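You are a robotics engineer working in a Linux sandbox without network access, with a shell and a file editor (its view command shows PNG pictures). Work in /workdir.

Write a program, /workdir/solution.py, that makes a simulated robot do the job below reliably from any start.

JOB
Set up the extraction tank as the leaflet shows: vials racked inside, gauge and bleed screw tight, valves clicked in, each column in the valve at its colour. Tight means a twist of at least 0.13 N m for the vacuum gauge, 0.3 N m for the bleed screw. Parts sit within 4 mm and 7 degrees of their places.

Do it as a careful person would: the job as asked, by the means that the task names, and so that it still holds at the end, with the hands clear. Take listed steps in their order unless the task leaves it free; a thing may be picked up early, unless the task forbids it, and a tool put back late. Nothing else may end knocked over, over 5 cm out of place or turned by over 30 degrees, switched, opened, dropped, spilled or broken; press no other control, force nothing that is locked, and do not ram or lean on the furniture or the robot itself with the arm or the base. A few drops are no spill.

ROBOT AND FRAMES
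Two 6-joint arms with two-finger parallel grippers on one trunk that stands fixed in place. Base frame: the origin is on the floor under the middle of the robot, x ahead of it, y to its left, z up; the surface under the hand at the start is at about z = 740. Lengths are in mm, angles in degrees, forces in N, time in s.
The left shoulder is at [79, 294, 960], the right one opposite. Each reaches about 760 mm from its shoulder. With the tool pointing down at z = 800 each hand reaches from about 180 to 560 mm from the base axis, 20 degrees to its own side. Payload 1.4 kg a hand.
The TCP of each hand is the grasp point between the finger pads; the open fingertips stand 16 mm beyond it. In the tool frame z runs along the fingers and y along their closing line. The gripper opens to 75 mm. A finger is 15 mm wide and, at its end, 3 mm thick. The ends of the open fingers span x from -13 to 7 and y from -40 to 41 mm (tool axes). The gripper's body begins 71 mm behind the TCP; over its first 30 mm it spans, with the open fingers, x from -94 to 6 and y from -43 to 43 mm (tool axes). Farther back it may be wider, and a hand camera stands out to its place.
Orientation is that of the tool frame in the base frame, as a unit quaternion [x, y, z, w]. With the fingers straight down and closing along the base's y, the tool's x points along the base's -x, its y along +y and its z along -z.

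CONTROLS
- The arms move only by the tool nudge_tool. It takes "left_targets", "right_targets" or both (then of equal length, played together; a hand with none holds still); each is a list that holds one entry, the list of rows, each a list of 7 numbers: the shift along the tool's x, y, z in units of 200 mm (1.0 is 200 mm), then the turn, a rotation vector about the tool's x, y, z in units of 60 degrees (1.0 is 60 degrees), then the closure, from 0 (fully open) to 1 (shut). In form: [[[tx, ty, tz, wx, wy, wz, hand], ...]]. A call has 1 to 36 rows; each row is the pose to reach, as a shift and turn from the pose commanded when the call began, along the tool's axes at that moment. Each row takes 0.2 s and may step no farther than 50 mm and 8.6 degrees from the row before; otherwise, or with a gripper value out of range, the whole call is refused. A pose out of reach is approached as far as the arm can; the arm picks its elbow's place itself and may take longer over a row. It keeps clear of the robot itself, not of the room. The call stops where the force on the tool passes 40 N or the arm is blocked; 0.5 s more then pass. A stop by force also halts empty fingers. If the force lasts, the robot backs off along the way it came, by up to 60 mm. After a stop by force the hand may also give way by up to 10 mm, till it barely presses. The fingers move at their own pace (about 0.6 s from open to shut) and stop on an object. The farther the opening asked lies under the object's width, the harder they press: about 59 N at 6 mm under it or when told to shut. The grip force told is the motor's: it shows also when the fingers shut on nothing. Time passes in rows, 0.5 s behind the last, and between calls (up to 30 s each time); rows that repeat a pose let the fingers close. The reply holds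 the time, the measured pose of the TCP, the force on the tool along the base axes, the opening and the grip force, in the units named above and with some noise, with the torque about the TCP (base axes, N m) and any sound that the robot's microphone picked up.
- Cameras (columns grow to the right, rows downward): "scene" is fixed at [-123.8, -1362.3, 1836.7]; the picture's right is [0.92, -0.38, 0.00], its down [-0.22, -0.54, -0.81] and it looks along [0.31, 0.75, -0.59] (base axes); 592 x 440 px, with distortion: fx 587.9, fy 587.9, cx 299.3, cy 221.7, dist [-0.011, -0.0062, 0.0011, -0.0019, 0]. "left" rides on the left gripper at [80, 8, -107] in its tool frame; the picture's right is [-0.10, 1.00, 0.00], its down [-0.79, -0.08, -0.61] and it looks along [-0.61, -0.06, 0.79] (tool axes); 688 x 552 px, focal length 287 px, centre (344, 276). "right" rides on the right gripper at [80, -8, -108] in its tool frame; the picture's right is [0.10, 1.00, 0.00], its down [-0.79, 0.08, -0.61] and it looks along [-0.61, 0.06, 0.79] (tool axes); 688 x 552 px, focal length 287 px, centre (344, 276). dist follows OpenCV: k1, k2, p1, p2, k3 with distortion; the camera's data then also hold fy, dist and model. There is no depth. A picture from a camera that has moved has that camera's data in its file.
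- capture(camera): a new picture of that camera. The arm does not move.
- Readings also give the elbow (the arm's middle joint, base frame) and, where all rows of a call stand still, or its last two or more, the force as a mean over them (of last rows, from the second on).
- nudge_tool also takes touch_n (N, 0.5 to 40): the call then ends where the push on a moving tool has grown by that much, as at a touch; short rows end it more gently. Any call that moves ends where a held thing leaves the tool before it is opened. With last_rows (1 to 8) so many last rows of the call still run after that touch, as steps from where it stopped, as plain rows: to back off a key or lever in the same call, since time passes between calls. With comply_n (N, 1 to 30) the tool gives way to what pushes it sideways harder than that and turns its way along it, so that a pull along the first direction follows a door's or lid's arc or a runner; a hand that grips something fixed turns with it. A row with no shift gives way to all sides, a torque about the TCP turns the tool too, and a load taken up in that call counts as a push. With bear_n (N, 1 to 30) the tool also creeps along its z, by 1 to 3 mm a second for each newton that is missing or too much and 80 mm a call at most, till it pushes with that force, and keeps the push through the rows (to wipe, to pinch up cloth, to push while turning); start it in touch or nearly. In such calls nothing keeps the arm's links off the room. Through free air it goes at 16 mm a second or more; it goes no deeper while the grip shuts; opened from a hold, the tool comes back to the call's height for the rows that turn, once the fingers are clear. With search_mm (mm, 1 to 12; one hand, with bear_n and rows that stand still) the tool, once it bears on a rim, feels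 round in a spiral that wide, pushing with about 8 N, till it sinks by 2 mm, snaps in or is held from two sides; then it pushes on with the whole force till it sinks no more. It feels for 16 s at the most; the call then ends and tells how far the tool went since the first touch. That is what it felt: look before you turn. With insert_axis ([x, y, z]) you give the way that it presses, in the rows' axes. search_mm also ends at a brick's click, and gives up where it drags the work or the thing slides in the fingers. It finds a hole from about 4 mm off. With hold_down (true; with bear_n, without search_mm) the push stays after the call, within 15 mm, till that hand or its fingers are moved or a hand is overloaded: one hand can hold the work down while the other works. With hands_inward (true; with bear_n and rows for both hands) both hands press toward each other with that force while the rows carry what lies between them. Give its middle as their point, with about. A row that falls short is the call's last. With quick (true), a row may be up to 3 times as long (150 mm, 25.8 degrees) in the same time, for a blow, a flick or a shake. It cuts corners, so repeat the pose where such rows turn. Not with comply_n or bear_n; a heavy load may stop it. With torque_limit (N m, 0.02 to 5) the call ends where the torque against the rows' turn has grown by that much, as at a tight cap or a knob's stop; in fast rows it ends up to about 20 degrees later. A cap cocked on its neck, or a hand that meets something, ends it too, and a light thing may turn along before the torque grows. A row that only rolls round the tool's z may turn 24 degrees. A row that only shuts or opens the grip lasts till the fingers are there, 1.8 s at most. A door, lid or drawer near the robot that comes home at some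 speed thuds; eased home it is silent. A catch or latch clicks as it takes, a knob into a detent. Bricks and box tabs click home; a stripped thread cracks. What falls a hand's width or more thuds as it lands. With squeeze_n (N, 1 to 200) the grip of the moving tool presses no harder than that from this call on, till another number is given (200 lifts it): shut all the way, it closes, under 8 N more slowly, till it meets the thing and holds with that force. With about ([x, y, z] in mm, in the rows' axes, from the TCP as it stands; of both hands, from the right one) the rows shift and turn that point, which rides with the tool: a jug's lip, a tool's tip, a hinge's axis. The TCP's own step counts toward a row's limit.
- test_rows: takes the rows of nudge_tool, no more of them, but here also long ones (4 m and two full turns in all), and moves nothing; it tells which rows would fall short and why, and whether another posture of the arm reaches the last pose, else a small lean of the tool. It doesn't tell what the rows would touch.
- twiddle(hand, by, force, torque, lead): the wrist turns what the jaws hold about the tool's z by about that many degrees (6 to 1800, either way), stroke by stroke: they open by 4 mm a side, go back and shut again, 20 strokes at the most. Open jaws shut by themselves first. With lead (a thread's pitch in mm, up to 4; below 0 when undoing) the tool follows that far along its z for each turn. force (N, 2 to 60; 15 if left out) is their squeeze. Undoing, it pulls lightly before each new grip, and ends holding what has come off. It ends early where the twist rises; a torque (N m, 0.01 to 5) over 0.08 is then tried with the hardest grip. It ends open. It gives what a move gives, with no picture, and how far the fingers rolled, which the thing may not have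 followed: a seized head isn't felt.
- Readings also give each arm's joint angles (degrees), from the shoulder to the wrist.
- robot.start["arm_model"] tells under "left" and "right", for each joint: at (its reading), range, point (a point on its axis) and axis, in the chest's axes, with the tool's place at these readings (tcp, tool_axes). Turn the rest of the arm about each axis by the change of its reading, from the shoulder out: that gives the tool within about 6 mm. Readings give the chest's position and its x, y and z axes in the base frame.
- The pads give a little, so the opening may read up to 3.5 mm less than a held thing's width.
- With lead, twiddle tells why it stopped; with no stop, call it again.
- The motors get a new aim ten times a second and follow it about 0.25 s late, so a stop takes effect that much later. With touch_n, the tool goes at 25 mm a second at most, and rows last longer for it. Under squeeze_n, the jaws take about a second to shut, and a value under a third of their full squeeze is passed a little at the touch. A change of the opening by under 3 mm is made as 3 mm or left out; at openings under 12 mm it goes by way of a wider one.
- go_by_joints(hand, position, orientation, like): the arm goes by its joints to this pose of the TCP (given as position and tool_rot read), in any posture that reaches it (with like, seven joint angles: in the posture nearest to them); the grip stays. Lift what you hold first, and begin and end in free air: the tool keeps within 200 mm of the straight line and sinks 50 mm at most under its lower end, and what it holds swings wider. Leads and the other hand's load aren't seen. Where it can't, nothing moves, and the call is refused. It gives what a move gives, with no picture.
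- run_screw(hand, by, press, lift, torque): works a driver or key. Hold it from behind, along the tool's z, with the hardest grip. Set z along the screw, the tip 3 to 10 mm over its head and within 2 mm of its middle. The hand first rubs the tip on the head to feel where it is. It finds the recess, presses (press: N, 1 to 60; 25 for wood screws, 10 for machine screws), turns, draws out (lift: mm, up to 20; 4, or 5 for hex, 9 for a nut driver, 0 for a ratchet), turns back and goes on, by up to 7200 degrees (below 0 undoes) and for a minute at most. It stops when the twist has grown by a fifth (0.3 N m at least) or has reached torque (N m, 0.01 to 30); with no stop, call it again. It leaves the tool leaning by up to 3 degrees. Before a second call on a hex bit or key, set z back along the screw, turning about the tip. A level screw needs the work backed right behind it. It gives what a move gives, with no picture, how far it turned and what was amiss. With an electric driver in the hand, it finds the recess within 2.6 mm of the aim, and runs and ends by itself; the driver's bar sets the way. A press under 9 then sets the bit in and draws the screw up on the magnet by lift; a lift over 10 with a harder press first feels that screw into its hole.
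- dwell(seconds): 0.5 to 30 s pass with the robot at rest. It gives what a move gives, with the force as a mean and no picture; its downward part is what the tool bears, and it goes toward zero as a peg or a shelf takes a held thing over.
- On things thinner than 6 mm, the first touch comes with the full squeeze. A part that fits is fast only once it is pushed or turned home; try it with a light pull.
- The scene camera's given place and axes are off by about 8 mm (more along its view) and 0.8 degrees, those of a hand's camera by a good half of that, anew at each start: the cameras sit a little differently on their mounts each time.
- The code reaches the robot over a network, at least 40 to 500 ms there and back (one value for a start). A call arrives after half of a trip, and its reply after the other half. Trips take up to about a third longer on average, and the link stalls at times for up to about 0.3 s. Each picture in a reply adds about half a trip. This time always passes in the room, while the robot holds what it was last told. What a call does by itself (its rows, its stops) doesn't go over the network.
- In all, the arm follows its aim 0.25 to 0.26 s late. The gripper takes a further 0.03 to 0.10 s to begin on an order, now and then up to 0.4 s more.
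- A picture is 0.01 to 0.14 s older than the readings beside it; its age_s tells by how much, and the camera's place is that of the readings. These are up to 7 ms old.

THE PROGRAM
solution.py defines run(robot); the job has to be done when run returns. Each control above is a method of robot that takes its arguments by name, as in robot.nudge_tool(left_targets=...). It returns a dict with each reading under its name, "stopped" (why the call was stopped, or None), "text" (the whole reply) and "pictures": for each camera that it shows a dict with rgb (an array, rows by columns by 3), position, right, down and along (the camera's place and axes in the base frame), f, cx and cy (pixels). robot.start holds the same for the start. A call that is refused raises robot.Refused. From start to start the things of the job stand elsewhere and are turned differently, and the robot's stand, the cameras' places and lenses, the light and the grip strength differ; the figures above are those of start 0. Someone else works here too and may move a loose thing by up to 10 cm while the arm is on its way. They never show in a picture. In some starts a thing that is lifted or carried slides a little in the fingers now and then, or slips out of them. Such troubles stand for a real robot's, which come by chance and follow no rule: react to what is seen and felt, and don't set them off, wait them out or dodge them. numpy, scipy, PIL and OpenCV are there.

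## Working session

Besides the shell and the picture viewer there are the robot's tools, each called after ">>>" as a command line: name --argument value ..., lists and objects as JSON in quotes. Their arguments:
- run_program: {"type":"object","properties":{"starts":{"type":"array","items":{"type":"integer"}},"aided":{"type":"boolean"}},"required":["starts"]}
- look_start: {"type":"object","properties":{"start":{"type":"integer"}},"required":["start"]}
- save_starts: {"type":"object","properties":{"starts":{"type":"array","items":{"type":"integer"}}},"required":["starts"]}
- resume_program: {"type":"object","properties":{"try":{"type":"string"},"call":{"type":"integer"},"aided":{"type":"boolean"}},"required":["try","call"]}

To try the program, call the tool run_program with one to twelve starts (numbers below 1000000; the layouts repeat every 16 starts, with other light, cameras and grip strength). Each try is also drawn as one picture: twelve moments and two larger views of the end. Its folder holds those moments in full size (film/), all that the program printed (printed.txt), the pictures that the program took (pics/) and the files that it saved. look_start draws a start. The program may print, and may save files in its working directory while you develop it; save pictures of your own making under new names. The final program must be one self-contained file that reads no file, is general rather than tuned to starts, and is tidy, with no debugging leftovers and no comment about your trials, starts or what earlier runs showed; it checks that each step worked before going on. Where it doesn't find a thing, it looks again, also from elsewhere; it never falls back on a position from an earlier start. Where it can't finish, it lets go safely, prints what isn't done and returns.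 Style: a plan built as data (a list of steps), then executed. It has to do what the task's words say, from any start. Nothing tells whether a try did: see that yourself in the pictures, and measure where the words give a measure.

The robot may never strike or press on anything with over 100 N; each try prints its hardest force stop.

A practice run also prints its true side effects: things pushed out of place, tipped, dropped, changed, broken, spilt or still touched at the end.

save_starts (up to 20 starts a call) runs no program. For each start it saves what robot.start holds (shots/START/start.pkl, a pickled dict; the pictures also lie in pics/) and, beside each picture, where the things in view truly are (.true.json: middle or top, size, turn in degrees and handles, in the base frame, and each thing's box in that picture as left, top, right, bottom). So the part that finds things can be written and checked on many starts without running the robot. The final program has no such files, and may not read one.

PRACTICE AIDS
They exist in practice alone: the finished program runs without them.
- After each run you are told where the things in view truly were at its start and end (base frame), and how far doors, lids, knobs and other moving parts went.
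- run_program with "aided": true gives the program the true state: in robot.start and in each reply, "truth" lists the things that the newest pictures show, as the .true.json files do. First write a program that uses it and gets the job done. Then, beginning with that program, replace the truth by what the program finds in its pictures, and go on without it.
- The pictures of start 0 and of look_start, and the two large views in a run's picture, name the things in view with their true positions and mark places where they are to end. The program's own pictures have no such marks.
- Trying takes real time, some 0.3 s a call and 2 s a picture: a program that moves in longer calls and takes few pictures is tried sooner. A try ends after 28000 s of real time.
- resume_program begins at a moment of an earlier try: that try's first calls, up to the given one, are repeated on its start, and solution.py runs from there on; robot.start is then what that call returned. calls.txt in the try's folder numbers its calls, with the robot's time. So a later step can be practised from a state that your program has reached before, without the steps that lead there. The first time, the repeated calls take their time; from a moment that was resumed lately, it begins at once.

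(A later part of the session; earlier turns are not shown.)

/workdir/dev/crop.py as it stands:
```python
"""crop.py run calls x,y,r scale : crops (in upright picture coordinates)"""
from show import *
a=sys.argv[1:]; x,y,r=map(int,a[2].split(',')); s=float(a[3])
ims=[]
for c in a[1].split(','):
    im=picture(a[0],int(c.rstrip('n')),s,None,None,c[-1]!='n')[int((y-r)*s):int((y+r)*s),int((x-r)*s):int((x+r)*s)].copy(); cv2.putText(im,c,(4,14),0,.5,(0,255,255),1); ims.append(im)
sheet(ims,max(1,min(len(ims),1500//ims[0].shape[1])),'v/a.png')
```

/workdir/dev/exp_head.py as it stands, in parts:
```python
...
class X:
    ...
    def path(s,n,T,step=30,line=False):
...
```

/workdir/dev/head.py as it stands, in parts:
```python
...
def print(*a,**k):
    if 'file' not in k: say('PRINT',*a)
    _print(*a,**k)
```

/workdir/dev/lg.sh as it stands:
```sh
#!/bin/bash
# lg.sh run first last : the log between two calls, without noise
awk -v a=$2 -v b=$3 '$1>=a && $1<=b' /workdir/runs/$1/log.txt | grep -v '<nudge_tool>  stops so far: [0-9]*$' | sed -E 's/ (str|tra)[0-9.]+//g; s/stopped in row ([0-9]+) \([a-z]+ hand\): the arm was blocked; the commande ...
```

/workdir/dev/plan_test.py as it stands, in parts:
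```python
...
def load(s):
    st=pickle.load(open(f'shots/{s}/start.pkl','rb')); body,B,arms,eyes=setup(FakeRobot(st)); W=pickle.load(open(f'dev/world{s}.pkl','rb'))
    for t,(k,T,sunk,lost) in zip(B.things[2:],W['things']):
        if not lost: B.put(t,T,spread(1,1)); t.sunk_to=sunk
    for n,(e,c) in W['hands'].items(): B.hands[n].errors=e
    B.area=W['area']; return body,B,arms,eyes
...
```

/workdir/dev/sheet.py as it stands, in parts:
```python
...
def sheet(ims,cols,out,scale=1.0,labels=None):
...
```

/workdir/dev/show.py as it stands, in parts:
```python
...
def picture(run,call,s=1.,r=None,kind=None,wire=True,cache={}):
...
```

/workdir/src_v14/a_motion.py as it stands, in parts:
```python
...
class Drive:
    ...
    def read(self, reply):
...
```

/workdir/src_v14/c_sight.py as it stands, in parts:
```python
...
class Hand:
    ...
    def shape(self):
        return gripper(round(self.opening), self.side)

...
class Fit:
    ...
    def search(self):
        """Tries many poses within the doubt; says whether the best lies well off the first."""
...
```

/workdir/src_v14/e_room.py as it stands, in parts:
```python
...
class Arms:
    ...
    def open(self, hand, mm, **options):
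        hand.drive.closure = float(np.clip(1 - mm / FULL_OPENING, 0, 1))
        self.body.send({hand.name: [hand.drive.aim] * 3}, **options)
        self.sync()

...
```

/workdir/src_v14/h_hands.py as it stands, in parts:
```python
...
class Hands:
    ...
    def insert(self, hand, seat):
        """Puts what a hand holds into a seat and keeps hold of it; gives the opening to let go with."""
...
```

View /workdir/v/a.png

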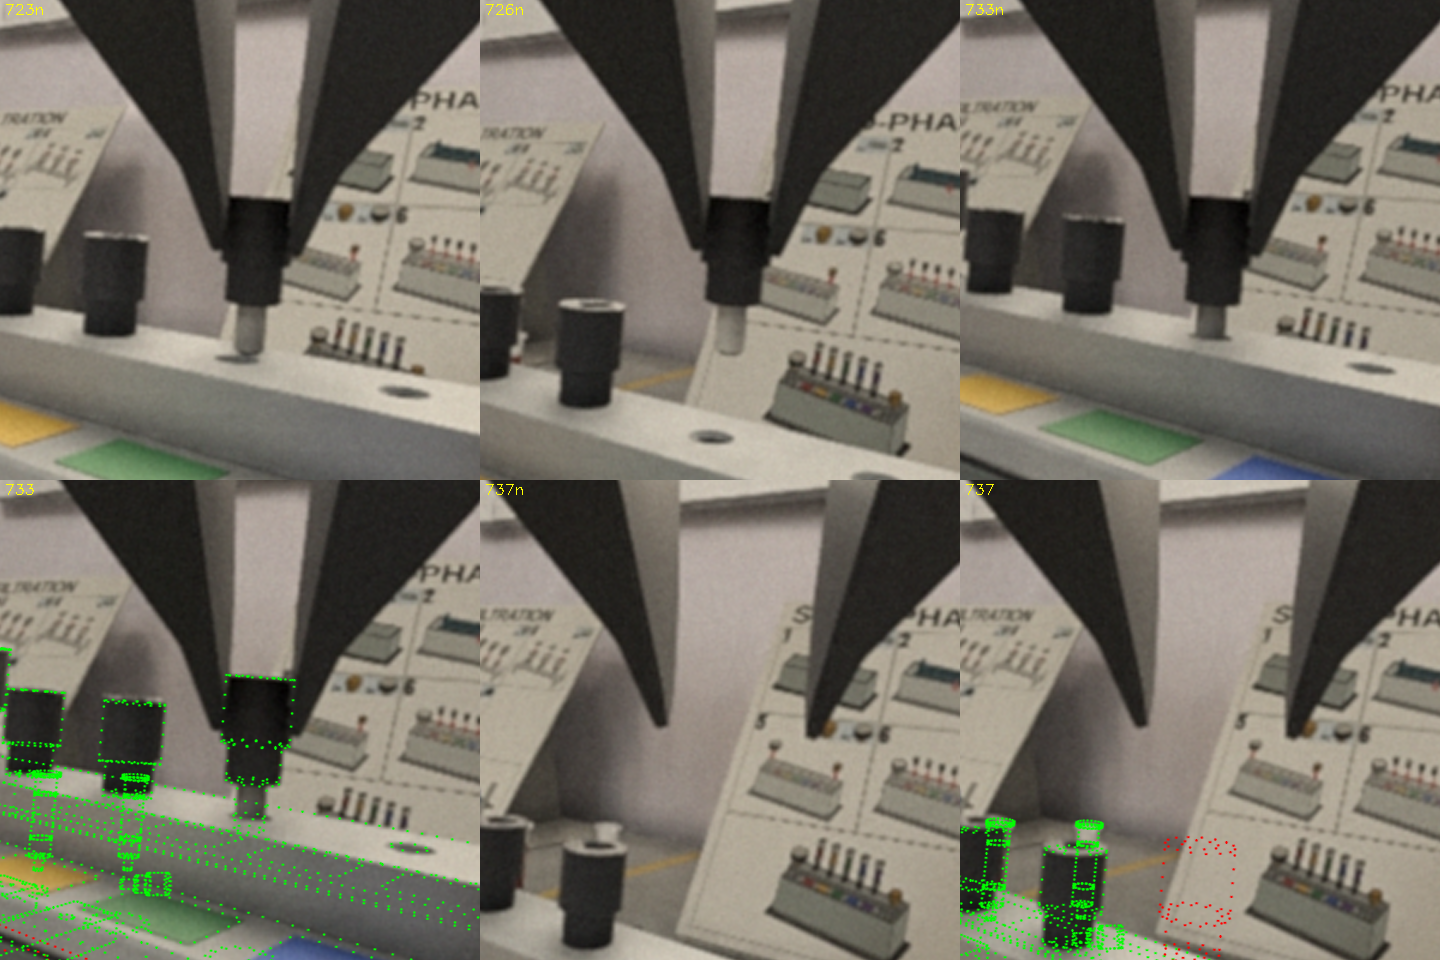

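```bash
cd /workdir; cat > dev/vrel.py <<'E'
import re,sys,glob
for f in sorted(glob.glob('/workdir/runs/%s_start*/log.txt'%sys.argv[1])):
    L=open(f).read().split('\n'); kind=None; pushes=[]
    for i,l in enumerate(L):
        m=re.search(r' plan (\w+) .*(left|right) a(-?\d+) w',l)
        if m: kind=m.group(1) if 'STOP' not in l else None; a=m.group(3)
        if 'upright' in l: kind=None
        if kind!=sys.argv[2]: continue
        m=re.search(r'carry \((.*?)\)',l)
        if m: carry=' '.join(m.group(1).split()[3:]); n=0
        if ' lower ' in l: pushes=[re.findall(r'\[(.*?)\]',l)[1].split()[2]]
        m=re.search(r'push (\d+) \[(.*?)\]',l)
        if m: pushes.append('%sN:%s'%(m.group(1),m.group(2).split()[2]))
        if 'NOT ENTERED' in l: n+=1
        m=re.search(r'  entered \[(.*?)\] (.*)',l)
        if m:
            after=next((x for x in L[i:] if ' put ' in x or 'NOT PUT' in x or 'PRINT' in x),'')
            print(f[-15:-8],l.split()[0],'a'+a,carry,'n%d'%n,*pushes,'| in',re.sub(' +',' ',m.group(1)),m.group(2),'|',re.sub(' +',' ',after[11:70]).replace('put '+kind,''))
E
python dev/vrel.py 014 valve
```

```text
start23 793 a15 y-60 p14 n0 7.7 5N:6.9 12N:4.4 18N:3.4 24N:-3.2 | in 0.3 0. 1.1 lean 0.6 fast |   [ 0.2 -0.3 1. ] lean 2.5
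start23 873 a75 y30 p76 n0 9.3 5N:7.8 8N:5.3 | in 1.5 0.9 8.  lean 0.3  |   [1.2 0.6 7.5] lean 1.5
start23 935 a-45 y-165 p-34 n2 9.3 5N:7.3 12N:2.1 | in -0.6 0.3 6.1 lean 1.5  |   [-1. -0.1 6.2] lean 2.8
start23 1005 a-60 y-165 p-61 n3 10.6 5N:8.1 11N:3.2 | in -0.9 -0.6 7.7 lean 1.2  |   [-0.5 -0.3 7.5] lean 1.1
start27 633 a15 y-61 p14 n0 7.2 5N:4.6 12N:2.2 18N:-3.5 | in  0.3 -2.1 -0.9 lean 2.2 fast |   [ 0. -0.8 0.7] lean 2.7
start27 662 a55 y30 p53 n0 8.4 5N:7.2 11N:3.7 | in 1.3 0.5 5.5 lean 2.9  |   [1.2 0.8 5.4] lean 2.2
start27 733 a55 y31 p53 n1 9.7 5N:9.2 11N:4.5 | in 2.3 1.3 6.9 lean 1.3  | PRINT Trying again, since the valve is nowhere to be seen.
start28 540 a15 y-60 p14 n0 9.6 5N:8.2 12N:6.2 18N:3.2 24N:-0.6 28N:-3.4 | in  0.1 -0.5 4.3 lean 2.4  |   [-0.2 -0.2 3.9] lean 2.2
start28 596 a65 y31 p65 n0 8.1 5N:7.1 8N:5.1 | in 0.6 0.4 8.2 lean 1.5  |   [1.4 0.9 8. ] lean 2.5
start28 636 a55 y-16 p56 n0 9.2 5N:7.1 12N:1.3 | in  2. -0.4 5.7 lean 1.6  |   [ 0.4 -0.2 5.6] lean 0.6
start28 703 a55 y15 p53 n1 6.9 5N:5.7 10N:2.6 | in 0.8 0.1 5.5 lean 0.8  |   [0.6 0.1 5.1] lean 1.1
start28 742 a75 y-15 p77 n0 9.4 5N:5.8 11N:0.8 | in  0.1 -0.1 5.2 lean 1.1  |   [ 3.1 -0.5 5.3] lean 3.7
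start29 557 a0 y-60 p-1 n1 9.6 5N:9.9 18N:4.6 24N:-1. | in -0.7 0.1 -0.3 lean 0.8 fast |   [ 0. -0.1 1. ] lean 0.3
start29 587 a0 y-255 p-2 n0 8.6 5N:6.8 12N:4.8 18N:3.7 24N:0.1 | in -0.2 -0.3 0.6 lean 2.9 fast |   [ 0.3 -0.3 1.5] lean 2.6
start29 614 a0 y90 p-2 n0 8. 5N:6.9 12N:4.8 18N:0.7 | in -0.1 -0.4 0.8 lean 0.6 fast |   [-0. -0.3 1.6] lean 0.2
start29 666 a75 y-14 p78 n0 9.3 5N:5.9 10N:-0.1 | in -0.3 -0.3 4.6 lean 1.1  |   [ 2.7 -0.1 5.2] lean 3.0
start29 725 a65 y15 p64 n0 5.8 9N:3.3 | in -0.2 -0.3 5.6 lean 1.2  |   [1.4 0.6 5.8] lean 2.3
start32 537 a0 y-45 p-2 n0 8. 5N:6.9 12N:4.4 18N:2.6 24N:-4.1 | in -0.4 1. -0.2 lean 2.3 fast |   [0. 0.1 0.6] lean 1.0
start32 564 a30 y-60 p30 n0 7.1 5N:5.5 12N:0.1 18N:-5.5 | in -0. -2.1 -1.  lean 1.2 fast |   [ 0.8 -1.3 -0.8] lean 1.6
start32 589 a30 y-45 p30 n0 6.1 5N:4.9 12N:-0.4 18N:-2. 18N:-3.5 | in  0.7 -3.2 4.  lean 3.1  |   [-1.7 1.9 3.4] lean 4.5
start32 644 a65 y15 p64 n0 7.9 5N:6.4 9N:5.8 | in 1.7 0.3 7.8 lean 2.9  |  NOT PUT valve [1.8 0.7 9.7] lean 1.9
start32 680 a0 y15 p-1 n0 8.3 5N:7.8 12N:4.5 18N:3.3 24N:-2.7 | in -0.9 -0.1 0.4 lean 3.4 fast |   [-1.4 -0.7 -0.3] lean 1.3
start32 806 a65 y-15 p63 n0 9.5 5N:6.5 11N:-0.3 | in  5.8 -1.3 6.2 lean 1.6  |   [ 2.2 -0.8 5.9] lean 2.2
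start33 718 a0 y-75 p0 n0 9.3 5N:9. 12N:5.5 18N:4.9 24N:-0.3 | in 0.4 0.4 1.5 lean 1.9 fast |   [-0.2 0.7 2.7] lean 1.2
start33 746 a45 y15 p45 n0 8. 5N:7.2 12N:2.7 | in -0.5 -0.1 4.3 lean 1.0  |   [2.6 0.6 2.6] lean 0.7
start33 808 a55 y0 p56 n0 8.4 5N:7.3 11N:4.4 | in  0.4 -0.1 6.3 lean 2.9  |   [-1.1 -0.1 6. ] lean 2.1
start33 854 a55 y-60 p55 n0 8.7 5N:6.2 10N:1.7 | in  0.8 -1.5 5.7 lean 0.6  |   [ 0.5 -1.5 5.5] lean 0.8
start33 903 a55 y0 p54 n0 8.6 5N:7.6 11N:5.1 | in 3.7 0.4 7.6 lean 0.8  |   [-3. -0.9 6.7] lean 10.5
start34 486 a0 y-105 p-2 n0 7.1 5N:5.5 12N:1.3 18N:-2.2 | in  0.9 -0. 0.4 lean 1.1 fast |   [0.2 0.4 1.5] lean 2.1
start34 513 a65 y-14 p64 n0 8. 5N:5.7 9N:2.8 | in  1.9 -1.1 7.7 lean 4.0  |   [ 0.8 -0.2 7.5] lean 1.0
start34 552 a75 y-14 p73 n0 9.6 5N:6.5 9N:1.8 | in  0. -0.8 6.4 lean 2.4  |   [ 1.5 -0.7 6.1] lean 2.9
start34 598 a55 y30 p54 n0 7.9 5N:6.4 10N:3.9 | in 1.1 0.4 6.9 lean 1.8  |   [1.3 0.6 6.4] lean 1.6
start36 567 a0 y-45 p-2 n0 9. 5N:8.4 12N:5.4 18N:3.4 24N:2. | in -1.2 1.1 2.  lean 3.1 fast |   [-0.9 0.7 3.1] lean 1.8
start36 596 a0 y15 p-2 n0 8.7 5N:8.2 12N:5.3 18N:4.9 24N:-0.2 | in -0.6 -0.4 1.8 lean 0.4 fast |   [-0.3 -0.3 1.2] lean 1.2
start36 634 a75 y31 p74 n0 8.8 5N:6.8 9N:4.9 | in 0.5 0.1 8.4 lean 1.9  |  NOT PUT valve [-43.6 -15.7 -90.9] lean 105.1
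start36 692 a55 y16 p54 n0 6.4 5N:5.3 10N:3.2 | in 1.3 0.3 5.6 lean 1.1  |   [0.6 0.1 5.2] lean 0.7
start36 732 a55 y16 p55 n0 5.8 5N:4.4 10N:2.6 | in 1.1 0.2 4.9 lean 1.3  |   [ 0.7 -0. 4.5] lean 1.4
start36 794 a55 y1 p55 n0 5.9 5N:4.7 10N:3. | in  0.9 -0. 4.9 lean 0.3  |   [ 0.7 -0.3 4.8] lean 1.4
start37 774 a55 y30 p54 n0 8.4 5N:7.1 11N:3.8 | in 1.8 0.6 5.4 lean 1.3  |   [1.3 0.5 5.2] lean 0.4
start37 829 a55 y15 p52 n0 7.4 5N:6.9 11N:4.2 | in  0.7 -0. 5.8 lean 0.8  |   [1.3 0.4 5.3] lean 1.5
start37 921 a55 y16 p53 n1 7.9 5N:7.2 11N:3.4 | in 0.9 0.3 5.2 lean 0.8  |   [0.9 0.5 5. ] lean 0.9
start37 974 a55 y15 p55 n0 7.2 5N:5.5 11N:2.9 | in  1. -0. 5.5 lean 1.4  |   [-0. -0.1 5.6] lean 0.9
start37 1127 a65 y-0 p63 n0 8.7 5N:7.3 9N:4.4 | in 1.5 0.1 6.1 lean 1.1  |   [0.2 0. 5.9] lean 3.0
start41 586 a65 y-0 p62 n0 8. 5N:7.1 12N:1.5 | in  2.3 -0.3 5.5 lean 1.3  |   [1. 0. 5.3] lean 1.6
start41 639 a55 y-15 p56 n0 7.3 5N:5.1 11N:0.9 | in  1. -0.5 5.9 lean 3.3  |   [ 2. -0.9 5.5] lean 5.0
start41 679 a-60 y-165 p-59 n0 10.1 5N:8. 11N:3.2 | in -1.4 -0.5 7.4 lean 1.5  |   [-1.1 -0.6 7.5] lean 1.8
start41 717 a-60 y-165 p-60 n0 9.4 5N:5.8 11N:0.5 | in -0.2 -0.1 5.7 lean 1.2  |   [-0.6 -0.4 5.7] lean 0.3
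start47 578 a15 y-45 p14 n0 4.5 12N:1.4 | in -0.6 0.7 -0.  lean 0.6 fast |   [ 0.2 -0.2 1.2] lean 2.1
start47 745 a30 y-14 p30 n0 7.6 5N:7.5 12N:3.9 18N:1.7 24N:-6. | in  0.4 -0.2 -0.9 lean 0.9 fast |   [ 1. -0.2 0.3] lean 2.1
start47 822 a65 y-15 p62 n0 8.9 5N:7.4 11N:2.5 | in  3.1 -0.8 5.4 lean 2.4  |   [-0. 0.2 5.1] lean 1.7
start47 862 a-45 y-165 p-36 n0 10.2 5N:9. 12N:3.4 | in -0.5 0. 6.9 lean 1.3  |   [-0.5 -0. 7. ] lean 1.6
```

```bash
cd /workdir; python - <<'E'
import sys; sys.path.insert(0,'dev')
from show import *
ims=[]
for s,c in ((23,873),(23,1005),(28,596),(34,513),(41,679),(32,644),(33,903),(36,634),(37,774),(36,732)):
    run='014_start%d'%s
    for cc in (c,c+4):
        im=picture(run,cc,2.,None,None,False); y=310 if cc==c else 385
        o=im[(y-70)*2:(y+70)*2,(344-45)*2:(344+45)*2].copy(); cv2.putText(o,'%d %d'%(s,cc),(4,14),0,.5,(0,255,255),1); ims.append(o)
sheet(ims,8,'v/a.png')
E
```

```text
(no output)
```

View /workdir/v/a.png

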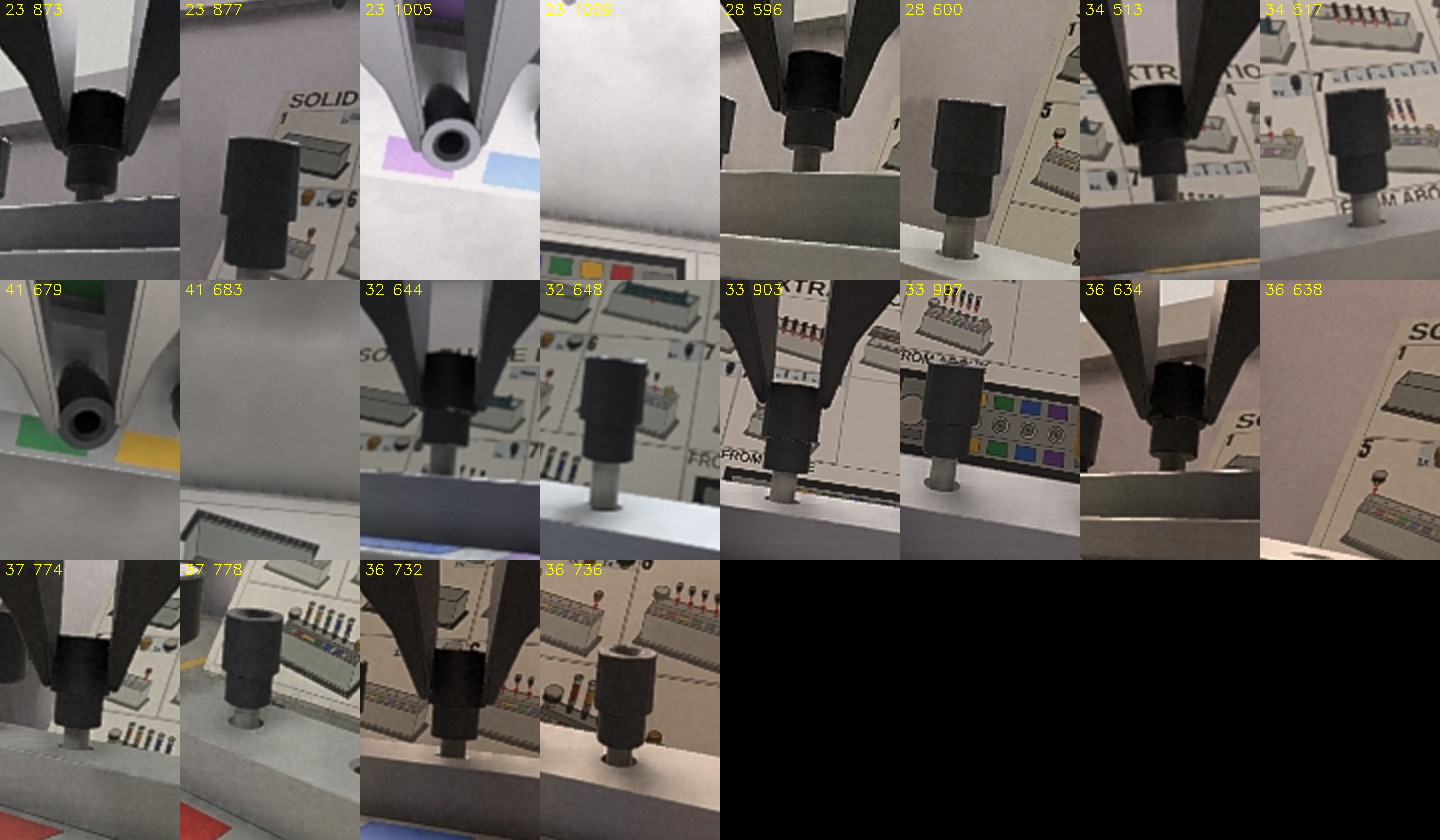

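```bash
cd /workdir; sed -n 60,306p src/a_motion.py; ls dev runs | head -120 | tr '\n' ' '
```

```text
def apply(T, points):
    return np.asarray(points, float) @ T[:3, :3].T + T[:3, 3]


def shifted(T, d):
    return frame(T[:3, 3] + d, T[:3, :3])


def blend(A, B, s):
    return frame(A[:3, 3] + s * (B[:3, 3] - A[:3, 3]),
                 turn(s * turn_of(B[:3, :3] @ A[:3, :3].T)) @ A[:3, :3])


def gap(A, B):
    """Distance in mm and angle in degrees between two frames."""
    return norm(A[:3, 3] - B[:3, 3]), np.degrees(norm(turn_of(A[:3, :3] @ B[:3, :3].T)))


def spin(degrees):
    return turn([0, 0, np.radians(degrees)])


def heading(v):
    return float(np.degrees(np.arctan2(v[1], v[0])))


def wrap(degrees, period=360.0):
    return (degrees + period / 2) % period - period / 2


def tool(p, yaw=0.0, pitch=0.0):
    """Tool frame that faces along yaw; pitch 0 points down, 90 points level. The pads stay upright."""
    return frame(p, spin(yaw) @ turn([0, -np.radians(pitch), 0]) @ np.diag([-1.0, 1.0, -1.0]))


# ---------------------------------------------------------------- arms

class Chain:
    """Kinematics of one arm."""

    def __init__(self, model, chest):
        self.at = np.radians(np.array(model["at"])[JOINTS])
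        self.low, self.high = np.radians(np.array(model["range"])[JOINTS]).T
        self.points = np.array(model["point"])[JOINTS] + chest
        self.axes = unit(np.array(model["axis"])[JOINTS])
        axes = Rotation.from_matrix(np.array(model["tool_axes"]).T).as_matrix()
        self.home = frame(np.array(model["tcp"]) + chest, axes)
        self.home_wrist = self.points[4] + self.axes[4] * (self.axes[4] @ (self.points[5] - self.points[4]))
        self.wrist = apply(inverse(self.home), self.home_wrist)
        self.low[2] = self.at[2] - angle_about(self.axes[1], *np.diff(self.points[1:4], axis=0))    # elbow straight

    def forward(self, q):
        """The tool frame, and a point on and the direction of each joint's axis."""
        R, t = np.eye(3), np.zeros(3)
        points, axes = np.empty((6, 3)), np.empty((6, 3))
        for j in range(6):
            points[j], axes[j] = R @ self.points[j] + t, R @ self.axes[j]
            R = R @ turn(self.axes[j] * (q[j] - self.at[j]))
            t = points[j] - R @ self.points[j]
        return frame(t, R) @ self.home, points, axes

    def jacobian(self, q):
        T, points, axes = self.forward(q)
        return np.vstack([np.cross(axes, T[:3, 3] - points).T, axes.T])

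    def solve(self, T):
        """Joint angles with the elbow up for a tool frame, whatever their ranges; None if it is too far."""
        (post, shoulder, elbow, knee), (pan, pitch, _, _, bend, roll) = self.points[:4], self.axes
        wrist = apply(T, self.wrist)
        first = angle_about(pan, self.home_wrist - post, wrist - post)
        back = turn(-first * pan)
        R, wrist = back @ T[:3, :3] @ self.home[:3, :3].T, post + back @ (wrist - post)
        fifth = np.arccos(np.clip(pitch @ R @ roll * np.sign(pitch @ cross(roll, bend)), -1, 1)) - self.at[4]
        total = angle_about(pitch, turn(fifth * bend) @ roll, R @ roll)
        sixth = angle_about(roll, pitch, (turn(total * pitch) @ turn(fifth * bend)).T @ R @ pitch)
        span = wrist - turn(total * pitch) @ (self.home_wrist - knee) - shoulder
        upper, lower = elbow - shoulder, knee - elbow
        cosine = (span @ span - upper @ upper - lower @ lower) / (2 * norm(upper) * norm(lower))
        if abs(cosine) > 1:
            return None
        third = np.arccos(cosine) + self.low[2] - self.at[2]
        second = angle_about(pitch, upper + turn(third * pitch) @ lower, span)
        return wrap(self.at + [first, second, third, total - second - third, fifth, sixth], 2 * np.pi)

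    def strength(self, q):
        """How many newtons the arm can bear down with before a joint yields too far."""
        return float((0.19 * SPRINGS / np.maximum(1e-3 * np.abs(self.jacobian(q)[2]), 1e-6)).min())

    def weight_torques(self, q):
        T, points, axes = self.forward(q)
        centres = np.array([(points[1] + points[2]) / 2, (points[2] + points[3]) / 2,
                            (points[3] + points[4]) / 2, points[4], points[5] + 30 * T[:3, 2]])
        moments = np.array(LINK_MASSES)[:, None] * centres
        torques = np.zeros(6)
        for j in range(1, 6):
            lever = moments[j - 1:].sum(0) - sum(LINK_MASSES[j - 1:]) * points[j]
            torques[j] = -9.81e-3 * (lever[1] * axes[j, 0] - lever[0] * axes[j, 1])
        return torques


class Drive:
    """Moves one arm by joint paths and makes up for its soft, sticky joints."""

    def __init__(self, name, start):
        self.name = name
        self.chain = Chain(start["arm_model"][name], np.array([0.0, 0.0, round(start["chest position"][2])]))
        self.closure = max(0.0, 1 - start[name + "_opening"] / FULL_OPENING)
        self.q = None
        self.read(start)
        self.lag = np.stack([np.zeros(6), DEAD_BAND], 1)          # per joint: bias and half dead band
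        self.lag_cov = np.array([np.diag([0.01 ** 2, (0.4 * w) ** 2]) for w in DEAD_BAND])
        self.anchor()

    def read(self, reply):
        name = self.name
        self.told = frame(reply[name + "_position"], Rotation.from_quat(reply[name + "_tool_rot"]).as_matrix())
        rough = np.radians(np.array(reply[name + "_joint angles"])[JOINTS])
        T = self.chain.forward(rough)[0]
        J = self.chain.jacobian(rough) * np.array([10, 10, 10, 1e3, 1e3, 1e3])[:, None]
        error = np.r_[10 * (self.told[:3, 3] - T[:3, 3]), 1e3 * turn_of(self.told[:3, :3] @ T[:3, :3].T)]
        self.motors = rough + np.linalg.solve(J.T @ J + 1e6 * np.eye(6), J.T @ error)
        self.trail(self.motors if self.q is None else self.q)
        self.opening = reply[name + "_opening"]
        self.grip_force = reply[name + "_grip_force"]
        self.force = np.array(reply[name + "_contact_force"])
        self.torque = np.array(reply[name + "_ft_torque"])

    def trail(self, before):
        """The joints stay where they were before, as far as the gears' backlash lets them."""
        self.q = np.clip(before, self.motors - BACKLASH, self.motors + BACKLASH)

    def anchor(self):
        """Takes the command to be where the arm is, after a call that moved it by itself."""
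        self.aim = self.motors.copy()
        self.way = np.zeros(6)
        self.lag[:, 0] = 0
        self.unsettle(0.015)

    def unsettle(self, radians):
        self.lag_cov[:, 0, 0] += radians ** 2

    def aims(self, path, wrench=None):
        """Commanded joint angles that make the arm follow a path while it pushes with a wrench."""
        out, way, mark = [], self.way.copy(), self.q.copy()
        for k, q in enumerate(path):
            moving = np.abs(q - mark) > np.radians(0.04)
            way[moving] = np.sign(q - mark)[moving]
            mark[moving] = q[moving]
            aim = q + self.lag[:, 0] + self.lag[:, 1] * way
            if wrench is not None:
                aim = aim + self.chain.jacobian(q).T @ (wrench[k] * [1e-3, 1e-3, 1e-3, 1, 1, 1]) / SPRINGS
            out.append(np.clip(aim, self.chain.low + 0.004, self.chain.high - 0.004))
        return out, way

    def learn(self, before):
        """Updates the friction model from where a move through free air has ended."""
        travel = np.abs(self.q - before).max()
        for j in range(6):
            P = self.lag_cov[j] + np.diag([(0.0012 + 0.012 * min(travel, 1.0)) ** 2, 0.0003 ** 2])
            h = np.array([1.0, self.way[j]])
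            gain = P @ h / (h @ P @ h + 0.0006 ** 2)
            self.lag[j] += gain * (self.aim[j] - self.q[j] - h @ self.lag[j])
            self.lag[j, 1] = np.clip(self.lag[j, 1], 0.2 * DEAD_BAND[j], 2.5 * DEAD_BAND[j])
            self.lag_cov[j] = P - np.outer(gain, h @ P)

    def fits_rows(self, a, b, count):
        """Whether a number of rows will do to get from one commanded posture to another."""
        frames = [self.chain.forward(a + (b - a) * k / count)[0] for k in range(count + 1)]
        return all(mm < 44 and degrees < 7.6 for mm, degrees in map(gap, frames, frames[1:]))

    def batch(self, aims):
        """How many of some commanded postures fit into one call, whose turn has to stay under half a circle."""
        turns = 60 * np.array(self.rows(aims[:36]))[:, 3:6]
        steps = np.linalg.norm(np.diff(turns, axis=0, prepend=0), axis=1)
        return int(np.argmax(np.r_[(np.linalg.norm(turns, axis=1) > 150) | (steps > 8.4), True]))

    def rows(self, aims):
        origin = inverse(self.chain.forward(self.aim)[0])
        frames = [origin @ self.chain.forward(aim)[0] for aim in aims]
        return [[float(v) for v in np.r_[T[:3, 3] / 200, np.degrees(turn_of(T[:3, :3])) / 60, self.closure]] for T in frames]


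class Body:
    """Both arms, and the calls that move them."""

    def __init__(self, robot):
        self.robot = robot
        self.drives = {name: Drive(name, robot.start) for name in ("left", "right")}
        self.snaps = 0                            # how often something has been heard to snap in
        self.stop = ""                            # why the last call was stopped

    def take(self, reply):
        for drive in self.drives.values():
            drive.read(reply)
        self.stop = reply["stopped"] or ""
        self.snaps += any(line.startswith("heard") and ("snap" in line or "click" in line) for line in reply["text"].splitlines())
        return reply

    def readings(self):
        return {name: (drive.q, drive.opening) for name, drive in self.drives.items()}

    def send(self, aims, **options):
        """Plays commanded joint paths of equal length; says whether they ran to their end."""
        drives = [self.drives[name] for name in aims]
        rows = {drive.name: [] for drive in drives}
        last = {drive.name: drive.aim for drive in drives}
        for k in range(len(aims[drives[0].name])):
            parts = next(n for n in range(1, 999) if all(d.fits_rows(last[d.name], aims[d.name][k], n) for d in drives))
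            for name in rows:
                rows[name] += [last[name] + (aims[name][k] - last[name]) * (i + 1) / parts for i in range(parts)]
                last[name] = aims[name][k]
        while rows[drives[0].name]:
            count = min(drive.batch(rows[drive.name]) for drive in drives)
            targets = {drive.name + "_targets": [drive.rows(rows[drive.name][:count])] for drive in drives}
            reply = self.take(self.robot.nudge_tool(**targets, **options))
            short = re.search(r"out of reach.*?row (\d+)", reply["text"])
            for drive in drives:
                drive.aim = rows[drive.name][(int(short[1]) if short else count) - 1]
                del rows[drive.name][:count]
                if reply["stopped"]:
                    drive.anchor()
                elif short:
                    drive.unsettle(0.01)
            if reply["stopped"] or short:
                return False
        return True

    def follow(self, paths, wrenches=None, slop=np.inf, **options):
        """Moves along joint paths, one per arm; a miss of under slop mm is put down to the joints' friction."""
        count = max(len(path) for path in paths.values())
        aims, before = {}, {}
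        for name, path in paths.items():
            drive = self.drives[name]
            before[name] = drive.q
            aims[name], drive.way = drive.aims(path, (wrenches or {}).get(name))
            aims[name] += [aims[name][-1]] * (count - len(path))
        done = self.send(aims, **options)
        for name, path in paths.items() if done else ():
            drive, came = self.drives[name], before[name].copy()
            for q in path:
                came = np.where(np.abs(q - path[-1]) > np.radians(1), q, came)
            drive.trail(came)
            if gap(drive.told, drive.chain.forward(path[-1])[0])[0] < slop:
                drive.learn(before[name])
        return done
dev: ba.py ba2.py ba3.py base0.py base1.py brief.py build.sh cal.py calls.py cams.pkl cams7.pkl crop.py dims.py dims2.py dry.py edge.py evalfit.py exp10.py exp11.py exp6.py exp8.py exp9.py exp_head.py expcal.py fingers.py fitk.py found0.pkl found1.pkl found2.pkl found3.pkl found5.pkl gt.py gt7.py head.py kfit.py kfit2.py kin.py leant.py lg.sh lib.py mounts.pkl mounts7.pkl pick.py plan_test.py plot.py refit.py rep.py sheet.py show.py srch.py stiff.py strokes.py sub.py sv.py svshow.py t.py t_area.py t_flip.py t_lean.py t_rack.py t_reg.py t_rows.py t_seek.py t_slid.py t_strip.py t_survey.py t_valves.py t_wire.py topview.py true0.pkl true6.pkl true8.pkl truth.py twist.py vials.py vrel.py world0.pkl world1.pkl world10.pkl world11.pkl world12.pkl world13.pkl world14.pkl world15.pkl world2.pkl world3.pkl world4.pkl world5.pkl world6.pkl world7.pkl world8.pkl world9.pkl zoom.py  runs: 002_start0 003_start0 003_start10 003_start2 003_start4 004_start0 004_start10 004_start2 004_start3 005_start0 005_start13 005_start3 005_start6 006_start0 006_start1 006_start10 006_start11 006_start2 006_start3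 006_start4 006_start5 006_start6 006_start7 006_start8 
```

```bash
cd /workdir; dev/lg.sh 014_start42 484 612 170 | grep -v "^[0-9]* look . *$" | head -90
```

```text
485 look r scr0.33
485 relocate screw
491 stays screw [454.6 -502.8 752.8] -> [453.4 -505.1 752.8] axis [-0. 0. 1.] None
494 straddle (451 -501 765 y-60 p30) err [0.3 -0.6 0.5] open 40
495 grasp 24.6/26.0 52N
497 look r scr0.43 shift [0. 0. 0.] 0.0deg
499 look r rac0.49 scr0.45 val0.45 shift [0. 0. 0.] 0.0deg
499 carry (395 -207 904 y15 p30) open 24.6 [-1.9 0.7 22.3] lean 0.2
501 look l scr0.45 shift [0. 0. 0.] 0.0deg
502 side look [-1.9 0.7 22.3] -> [-2.3 0.7 21.4] lean 0.2
506 lower [-0.9 0.3 14.5] -> [1.7 1. 8.5] F [-0.4 -0.5 4. ]
507 push 5 [1.1 0.9 8. ] F [0.5 -0.5 8.8] lean 0.6
509 look r rac0.45 scr0.50 val0.39 shift [0. 0. 0.] 0.0deg
510 swing 0..-12 True at -12 ft 0.08 err [-0.5 -1.4 -0.6] o 24.6 52N
511 swing -12..-24 True at -24 ft 0.00 err [-0.6 -2.4 -0.7] o 24.6 52N
512 swing -24..-36 True at -36 ft 0.00 err [-1.5 -3.2 -0.7] o 24.6 52N
513 swing -36..-48 True at -48 ft -0.02 err [-2.5 -3.6 -0.6] o 24.6 52N
513 NOT ENTERED [0.9 -2.7 8.4] lean 0.9 
516 look r rac0.41 scr0.43 shift [0. 0. 0.] 0.0deg
518 look r rac0.48 scr0.47 val0.47 shift [0. 0. 0.] 0.0deg
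518 carry (395 -208 904 y15 p30) open 24.6 [-1.6 -0.2 21.8] lean 0.3
522 lower [-0.5 -0.3 14.3] -> [2.4 0.6 8.3] F [-1.2 -0.3 3.4]
523 push 5 [2.1 0.6 8.1] F [0.4 -0.7 4.4] lean 0.8
525 look r rac0.48 scr0.53 val0.37 shift [0. 0. 0.] 0.0deg
526 swing 0..-12 True at -12 ft -0.01 err [0.4 -0.8 -0.3] o 24.6 52N
527 swing -12..-24 True at -24 ft 0.00 err [0.9 -1.3 -0.3] o 24.6 52N
528 swing -24..-36 True at -36 ft 0.05 err [0.7 -2.1 -0.4] o 24.6 52N
529 swing -36..-48 True at -48 ft 0.03 err [0.4 -2.8 -0.4] o 24.6 52N
529 NOT ENTERED [2.8 -1.6 8.1] lean 0.8 
532 look r rac0.47 scr0.45 shift [0. 0. 0.] 0.0deg
534 look r rac0.49 scr0.46 val0.42 shift [0. 0. 0.] 0.0deg
534 carry (395 -208 906 y15 p30) open 24.6 [-2.2 -0.3 23.5] lean 0.3
536 look l scr0.55 shift [1.1 0. -1.2] 1.2deg
537 side look [-2.2 -0.3 23.5] -> [-3.6 -0.9 23.6] lean 1.4
540 lower [-0.1 -0.5 13.7] -> [2.8 0.2 8.7] F [-0.3 -0.1 2.2]
541 push 5 [2.6 0.1 8.2] F [-0.9 0.4 5.4] lean 0.6
543 look r rac0.48 scr0.45 val0.10 shift [-0. -0. 0.] 0.0deg
544 swing 0..-12 True at -12 ft 0.05 err [-0.3 -0.9 -0.3] o 24.6 52N
545 swing -12..-24 True at -24 ft 0.05 err [-1. -2.1 -0.1] o 24.6 52N
546 swing -24..-36 True at -36 ft 0.00 err [-1.8 -2.2 -0.3] o 24.6 52N
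547 swing -36..-48 True at -48 ft 0.05 err [-2.7 -1.8 -0.4] o 24.6 52N
547 NOT ENTERED [0.5 -1.7 8.5] lean 0.7 
550 look r rac0.44 scr0.45 shift [0. 0. -0.] 0.0deg
552 look r rac0.46 scr0.45 val0.47 shift [0. 0. 0.] 0.0deg
552 carry (398 -207 907 y15 p32) open 24.6 [0.1 0.4 25.4] lean 0.6
554 lower [1.6 0.6 15.4] -> [4.8 1.7 8.9] F [-0.8 0.2 2.6]
555 push 5 [4.4 1.6 8.4] F [-0.3 0.1 5.8] lean 0.6
557 look r rac0.44 scr0.47 val0.08 shift [-0. -0. 0.] 0.0deg
557 NOT ENTERED [6.3 1.7 8.9] lean 1.0 
560 look r rac0.44 scr0.46 val0.43 shift [-0. 0. 0.] 0.0deg
565 lower [-0.6 0.3 16.9] -> [2.5 1. 8.7] F [0.2 -1.3 3.4]
566 push 5 [1.7 0.8 7.2] F [-1.9 0.5 4.6] lean 1.2
568 look r rac0.46 scr0.42 val0.10 shift [-0. 0. -0.] 0.0deg
569 swing 0..-12 True at -12 ft 0.05 err [0.5 -1.6 0.1] o 24.6 52N
570 swing -12..-24 True at -24 ft 0.07 err [-0. -2.5 -0.2] o 24.6 52N
571 swing -24..-36 True at -36 ft 0.06 err [-0.7 -2.7 0. ] o 24.6 52N
572 swing -36..-48 True at -48 ft 0.05 err [-1.7 -2.7 -0.3] o 24.6 52N
572 NOT ENTERED [1.8 -1.6 8.6] lean 1.5 
575 look r rac0.48 scr0.42 shift [-0. -0. 0.] 0.0deg
577 look r rac0.47 scr0.46 val0.47 shift [0. 0. -0.] 0.0deg
577 carry (397 -207 908 y15 p31) open 24.6 [-0.7 -0.2 26.2] lean 0.6
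579 look l scr0.57 shift [1.5 0. -1.2] 3.5deg
580 side look [-0.7 -0.2 26.2] -> [-2.5 -0.8 26. ] lean 3.0
583 lower [-0.9 1.9 12.8] -> [1.2 3. 9.5] F [0.7 -0.9 1.2]
584 push 5 [1.1 2.5 9. ] F [0.4 -0.5 4.2] lean 1.0
586 look r rac0.47 scr0.43 val0.09 shift [0. 0. -0.] 0.0deg
587 swing 0..-12 True at -12 ft 0.07 err [-2.4 -1.3 -0.7] o 24.6 52N
588 swing -12..-24 True at -24 ft 0.03 err [-2.7 -1.6 -0.8] o 24.6 51N
589 swing -24..-36 True at -36 ft 0.05 err [-2.7 -2.1 -0.7] o 24.6 52N
590 swing -36..-48 True at -48 ft 0.02 err [-2.9 -2.2 -0.6] o 24.6 52N
590 NOT ENTERED [-1.3 0.3 8.9] lean 1.1 
593 look r rac0.43 scr0.37 shift [0. -0. 0.] 0.0deg
595 look r rac0.48 scr0.50 val0.32 shift [-0. -0. -0.] 0.0deg
595 carry (396 -207 906 y15 p34) open 24.6 [-2.2 -0.4 24.9] lean 0.4
599 lower [0.2 -1.3 15.2] -> [3.2 0.1 9.2] F [-0.5 -0.2 2.4]
600 push 5 [2.6 0.2 7.8] F [0.2 0.4 6.1] lean 1.2
602 look r rac0.45 scr0.47 val0.10 shift [0. 0. 0.] 0.0deg
603 swing 0..-12 True at -12 ft -0.01 err [0. -1.4 0.2] o 24.6 52N
604 swing -12..-24 True at -24 ft 0.05 err [-0.5 -2.3 -0.1] o 24.6 52N
605 swing -24..-36 True at -36 ft 0.02 err [-1.4 -2.6 0. ] o 24.6 52N
606 swing -36..-48 True at -48 ft 0.02 err [-1.9 -1.9 -0.4] o 24.6 52N
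606 NOT ENTERED [2.2 -1.4 8.3] lean 1.4 
609 look r scr0.45 shift [0. -0. 0.] 0.0deg
611 look r rac0.45 scr0.48 val0.12 shift [0. 0. 0.] 0.0deg
611 carry (396 -209 905 y15 p35) open 24.6 [-1.9 -2.3 24. ] lean 0.4
611 PRINT Trying again, since the screw doesn't go into the lid.
```

```bash
cd /workdir; grep -n "STEP column 5" runs/014_start33/log.txt; dev/lg.sh 014_start33 1040 1080 170 | tail -45
```

```text
495:1032  2228 STEP column 5 in its valve
1042 look r rac0.36 pur0.80 shift [0.3 -0.1 -0.3] 0.2deg
1042 carry (411 -317 921 y29 p58) open 16.3 [-2. 1.7 19.8] lean 0.2
1045 look l rac0.34 shift [0. 0. 0.] 0.0deg
1046 side look [-2. 1.7 19.8] -> [-0.9 0.8 20.8] lean 0.3
1052 lower [0.2 0.2 13.8] -> [5.8 1.2 8.3] F [-3.4 -0.1 6.7]
1053 push 5 [5.6 0.5 7.6] F [-2.7 -0.3 7.1] lean 2.5
1054 NOT ENTERED [6.5 1.3 8.5] lean 2.9 
1057 look r rac0.35 pur0.70 shift [0.4 -0.3 -1.1] 1.6deg
1064 lower [1.7 0.3 13.8] -> [1.9 0.3 1.2] F [-1.9 -0.1 4.8]
1065 look r rac0.30 pur0.79 shift [1.1 -0.1 -1.5] 3.1deg
1065 entered [0.3 -0.8 0.9] lean 2.4 
1069 look r 
1069 put purple [-0.5 -1.3 2.8] lean 2.0
1069 STEP checking the lid and the columns
1076 final lid [0.2 0.8 88.3] [-0. 0.2 57. ]
1076 final rack [-2.9 0.1 18.3] [-1.1 1.4 57. ]
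1076 final vial [69.3 -0.4 3.8] [-0.9 0.6 57. ]
1076 final vial [38. -3.5 4.9] [-3.2 2.8 56.8]
1076 final vial [5.8 -3.6 6.9] [-2.8 1.4 56.9]
1076 final vial [-65.3 -2.2 4.2] [-2.9 2.4 56.9]
1076 final vial [-33.5 -0.7 4.5] [-0. 0.7 57. ]
1076 final gauge [-112.4 0.2 25.9] [0.6 -0.1 57. ]
1076 final screw [112.8 -0.3 25. ] [-2.2 1.8 56.9]
1076 final valve [-33.6 -0.5 16.1] [-1.3 1.6 57. ]
1076 final valve [68.5 -0.7 16.1] [-1.3 4.7 56.8]
1076 final valve [0.3 -0.3 16.3] [-0.4 1.2 57. ]
1076 final valve [34.5 -0.3 16. ] [-1.6 0.8 57. ]
1076 final valve [-68.1 -0.1 16.2] [-0.2 1.1 57. ]
1076 final red [-68. 0.2 39.1] [-0.1 1.2 57. ]
1076 final yellow [-34.2 0.2 38.9] [-0.4 0.6 57. ]
1076 final green [-0. 0.9 38.8] [0.1 0.7 57. ]
1076 final blue [35.1 1.1 37. ] [0.5 0.5 57. ]
1076 final purple [68.1 1.7 39.4] [-0.6 4.7 56.8]
```

```bash
cd /workdir; python dev/crop.py 014_start42 485n,485,497n,497,501n,501,509n,509 344,300,130 1.4; cp v/a.png v/b.png; python dev/show.py 014_start33 1069n,1071n,1073n,1075n 2.5 70 purple; python -c "
import cv2,numpy as np
a=cv2.imread('v/b.png');b=cv2.imread('v/a.png');w=max(a.shape[1],b.shape[1])
cv2.imwrite('v/a.png',np.vstack([cv2.copyMakeBorder(x,0,0,0,w-x.shape[1],0) for x in (a,b)]))"; python - <<'E'
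import pickle
st,calls=pickle.load(open('/workdir/runs/014_start33/calls.pkl','rb'))
for n,k,r in calls[-12:]:
    if isinstance(r,dict) and r.get('truth'): print([(t['name'][:9],t['centre'],t['tilt']) for t in r['truth'] if t['centre'][1]<-290 and t['centre'][2]>850])
st,calls=pickle.load(open('/workdir/runs/014_start42/calls.pkl','rb'))
for i in (478,484,496,508):
    r=calls[i][2]
    if isinstance(r,dict) and r.get('truth'): print(i,[(t['name'][:9],t['centre'],t['tilt'],t['size']) for t in r['truth'] if 'screw' in t['name']])
E
```

```text
[('extractio', [426.0, -311.0, 904.0], 0), ('bleed scr', [425.0, -355.0, 870.0], 0)]
[('extractio', [426.0, -311.0, 904.0], 0), ('bleed scr', [425.0, -355.0, 870.0], 0)]
[('extractio', [428.0, -311.0, 904.0], 5), ('bleed scr', [425.0, -355.0, 870.0], 0)]
[('extractio', [428.0, -311.0, 904.0], 4), ('bleed scr', [425.0, -355.0, 870.0], 0)]
[('extractio', [428.0, -311.0, 904.0], 4), ('bleed scr', [425.0, -355.0, 870.0], 0)]
[('extractio', [428.0, -311.0, 904.0], 4), ('bleed scr', [425.0, -355.0, 870.0], 0)]
[('extractio', [428.0, -311.0, 904.0], 4), ('bleed scr', [425.0, -355.0, 870.0], 0)]
[('extractio', [428.0, -311.0, 904.0], 4), ('bleed scr', [425.0, -355.0, 870.0], 0)]
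[('extractio', [428.0, -311.0, 904.0], 4), ('bleed scr', [425.0, -355.0, 870.0], 0)]
[('extractio', [428.0, -311.0, 904.0], 4), ('bleed scr', [425.0, -355.0, 870.0], 0)]
[('extractio', [428.0, -311.0, 904.0], 4), ('bleed scr', [425.0, -355.0, 870.0], 0)]
[('extractio', [428.0, -311.0, 904.0], 4), ('bleed scr', [425.0, -355.0, 870.0], 0)]
478 [('bleed scr', [463.0, -497.0, 753.0], 180, [26.0, 26.0, 26.0])]
484 [('bleed scr', [463.0, -497.0, 753.0], 180, [26.0, 26.0, 26.0])]
496 [('bleed scr', [456.0, -500.0, 785.0], 179, [26.0, 26.0, 26.0])]
508 [('bleed scr', [407.0, -202.0, 880.0], 179, [26.0, 26.0, 26.0])]
```

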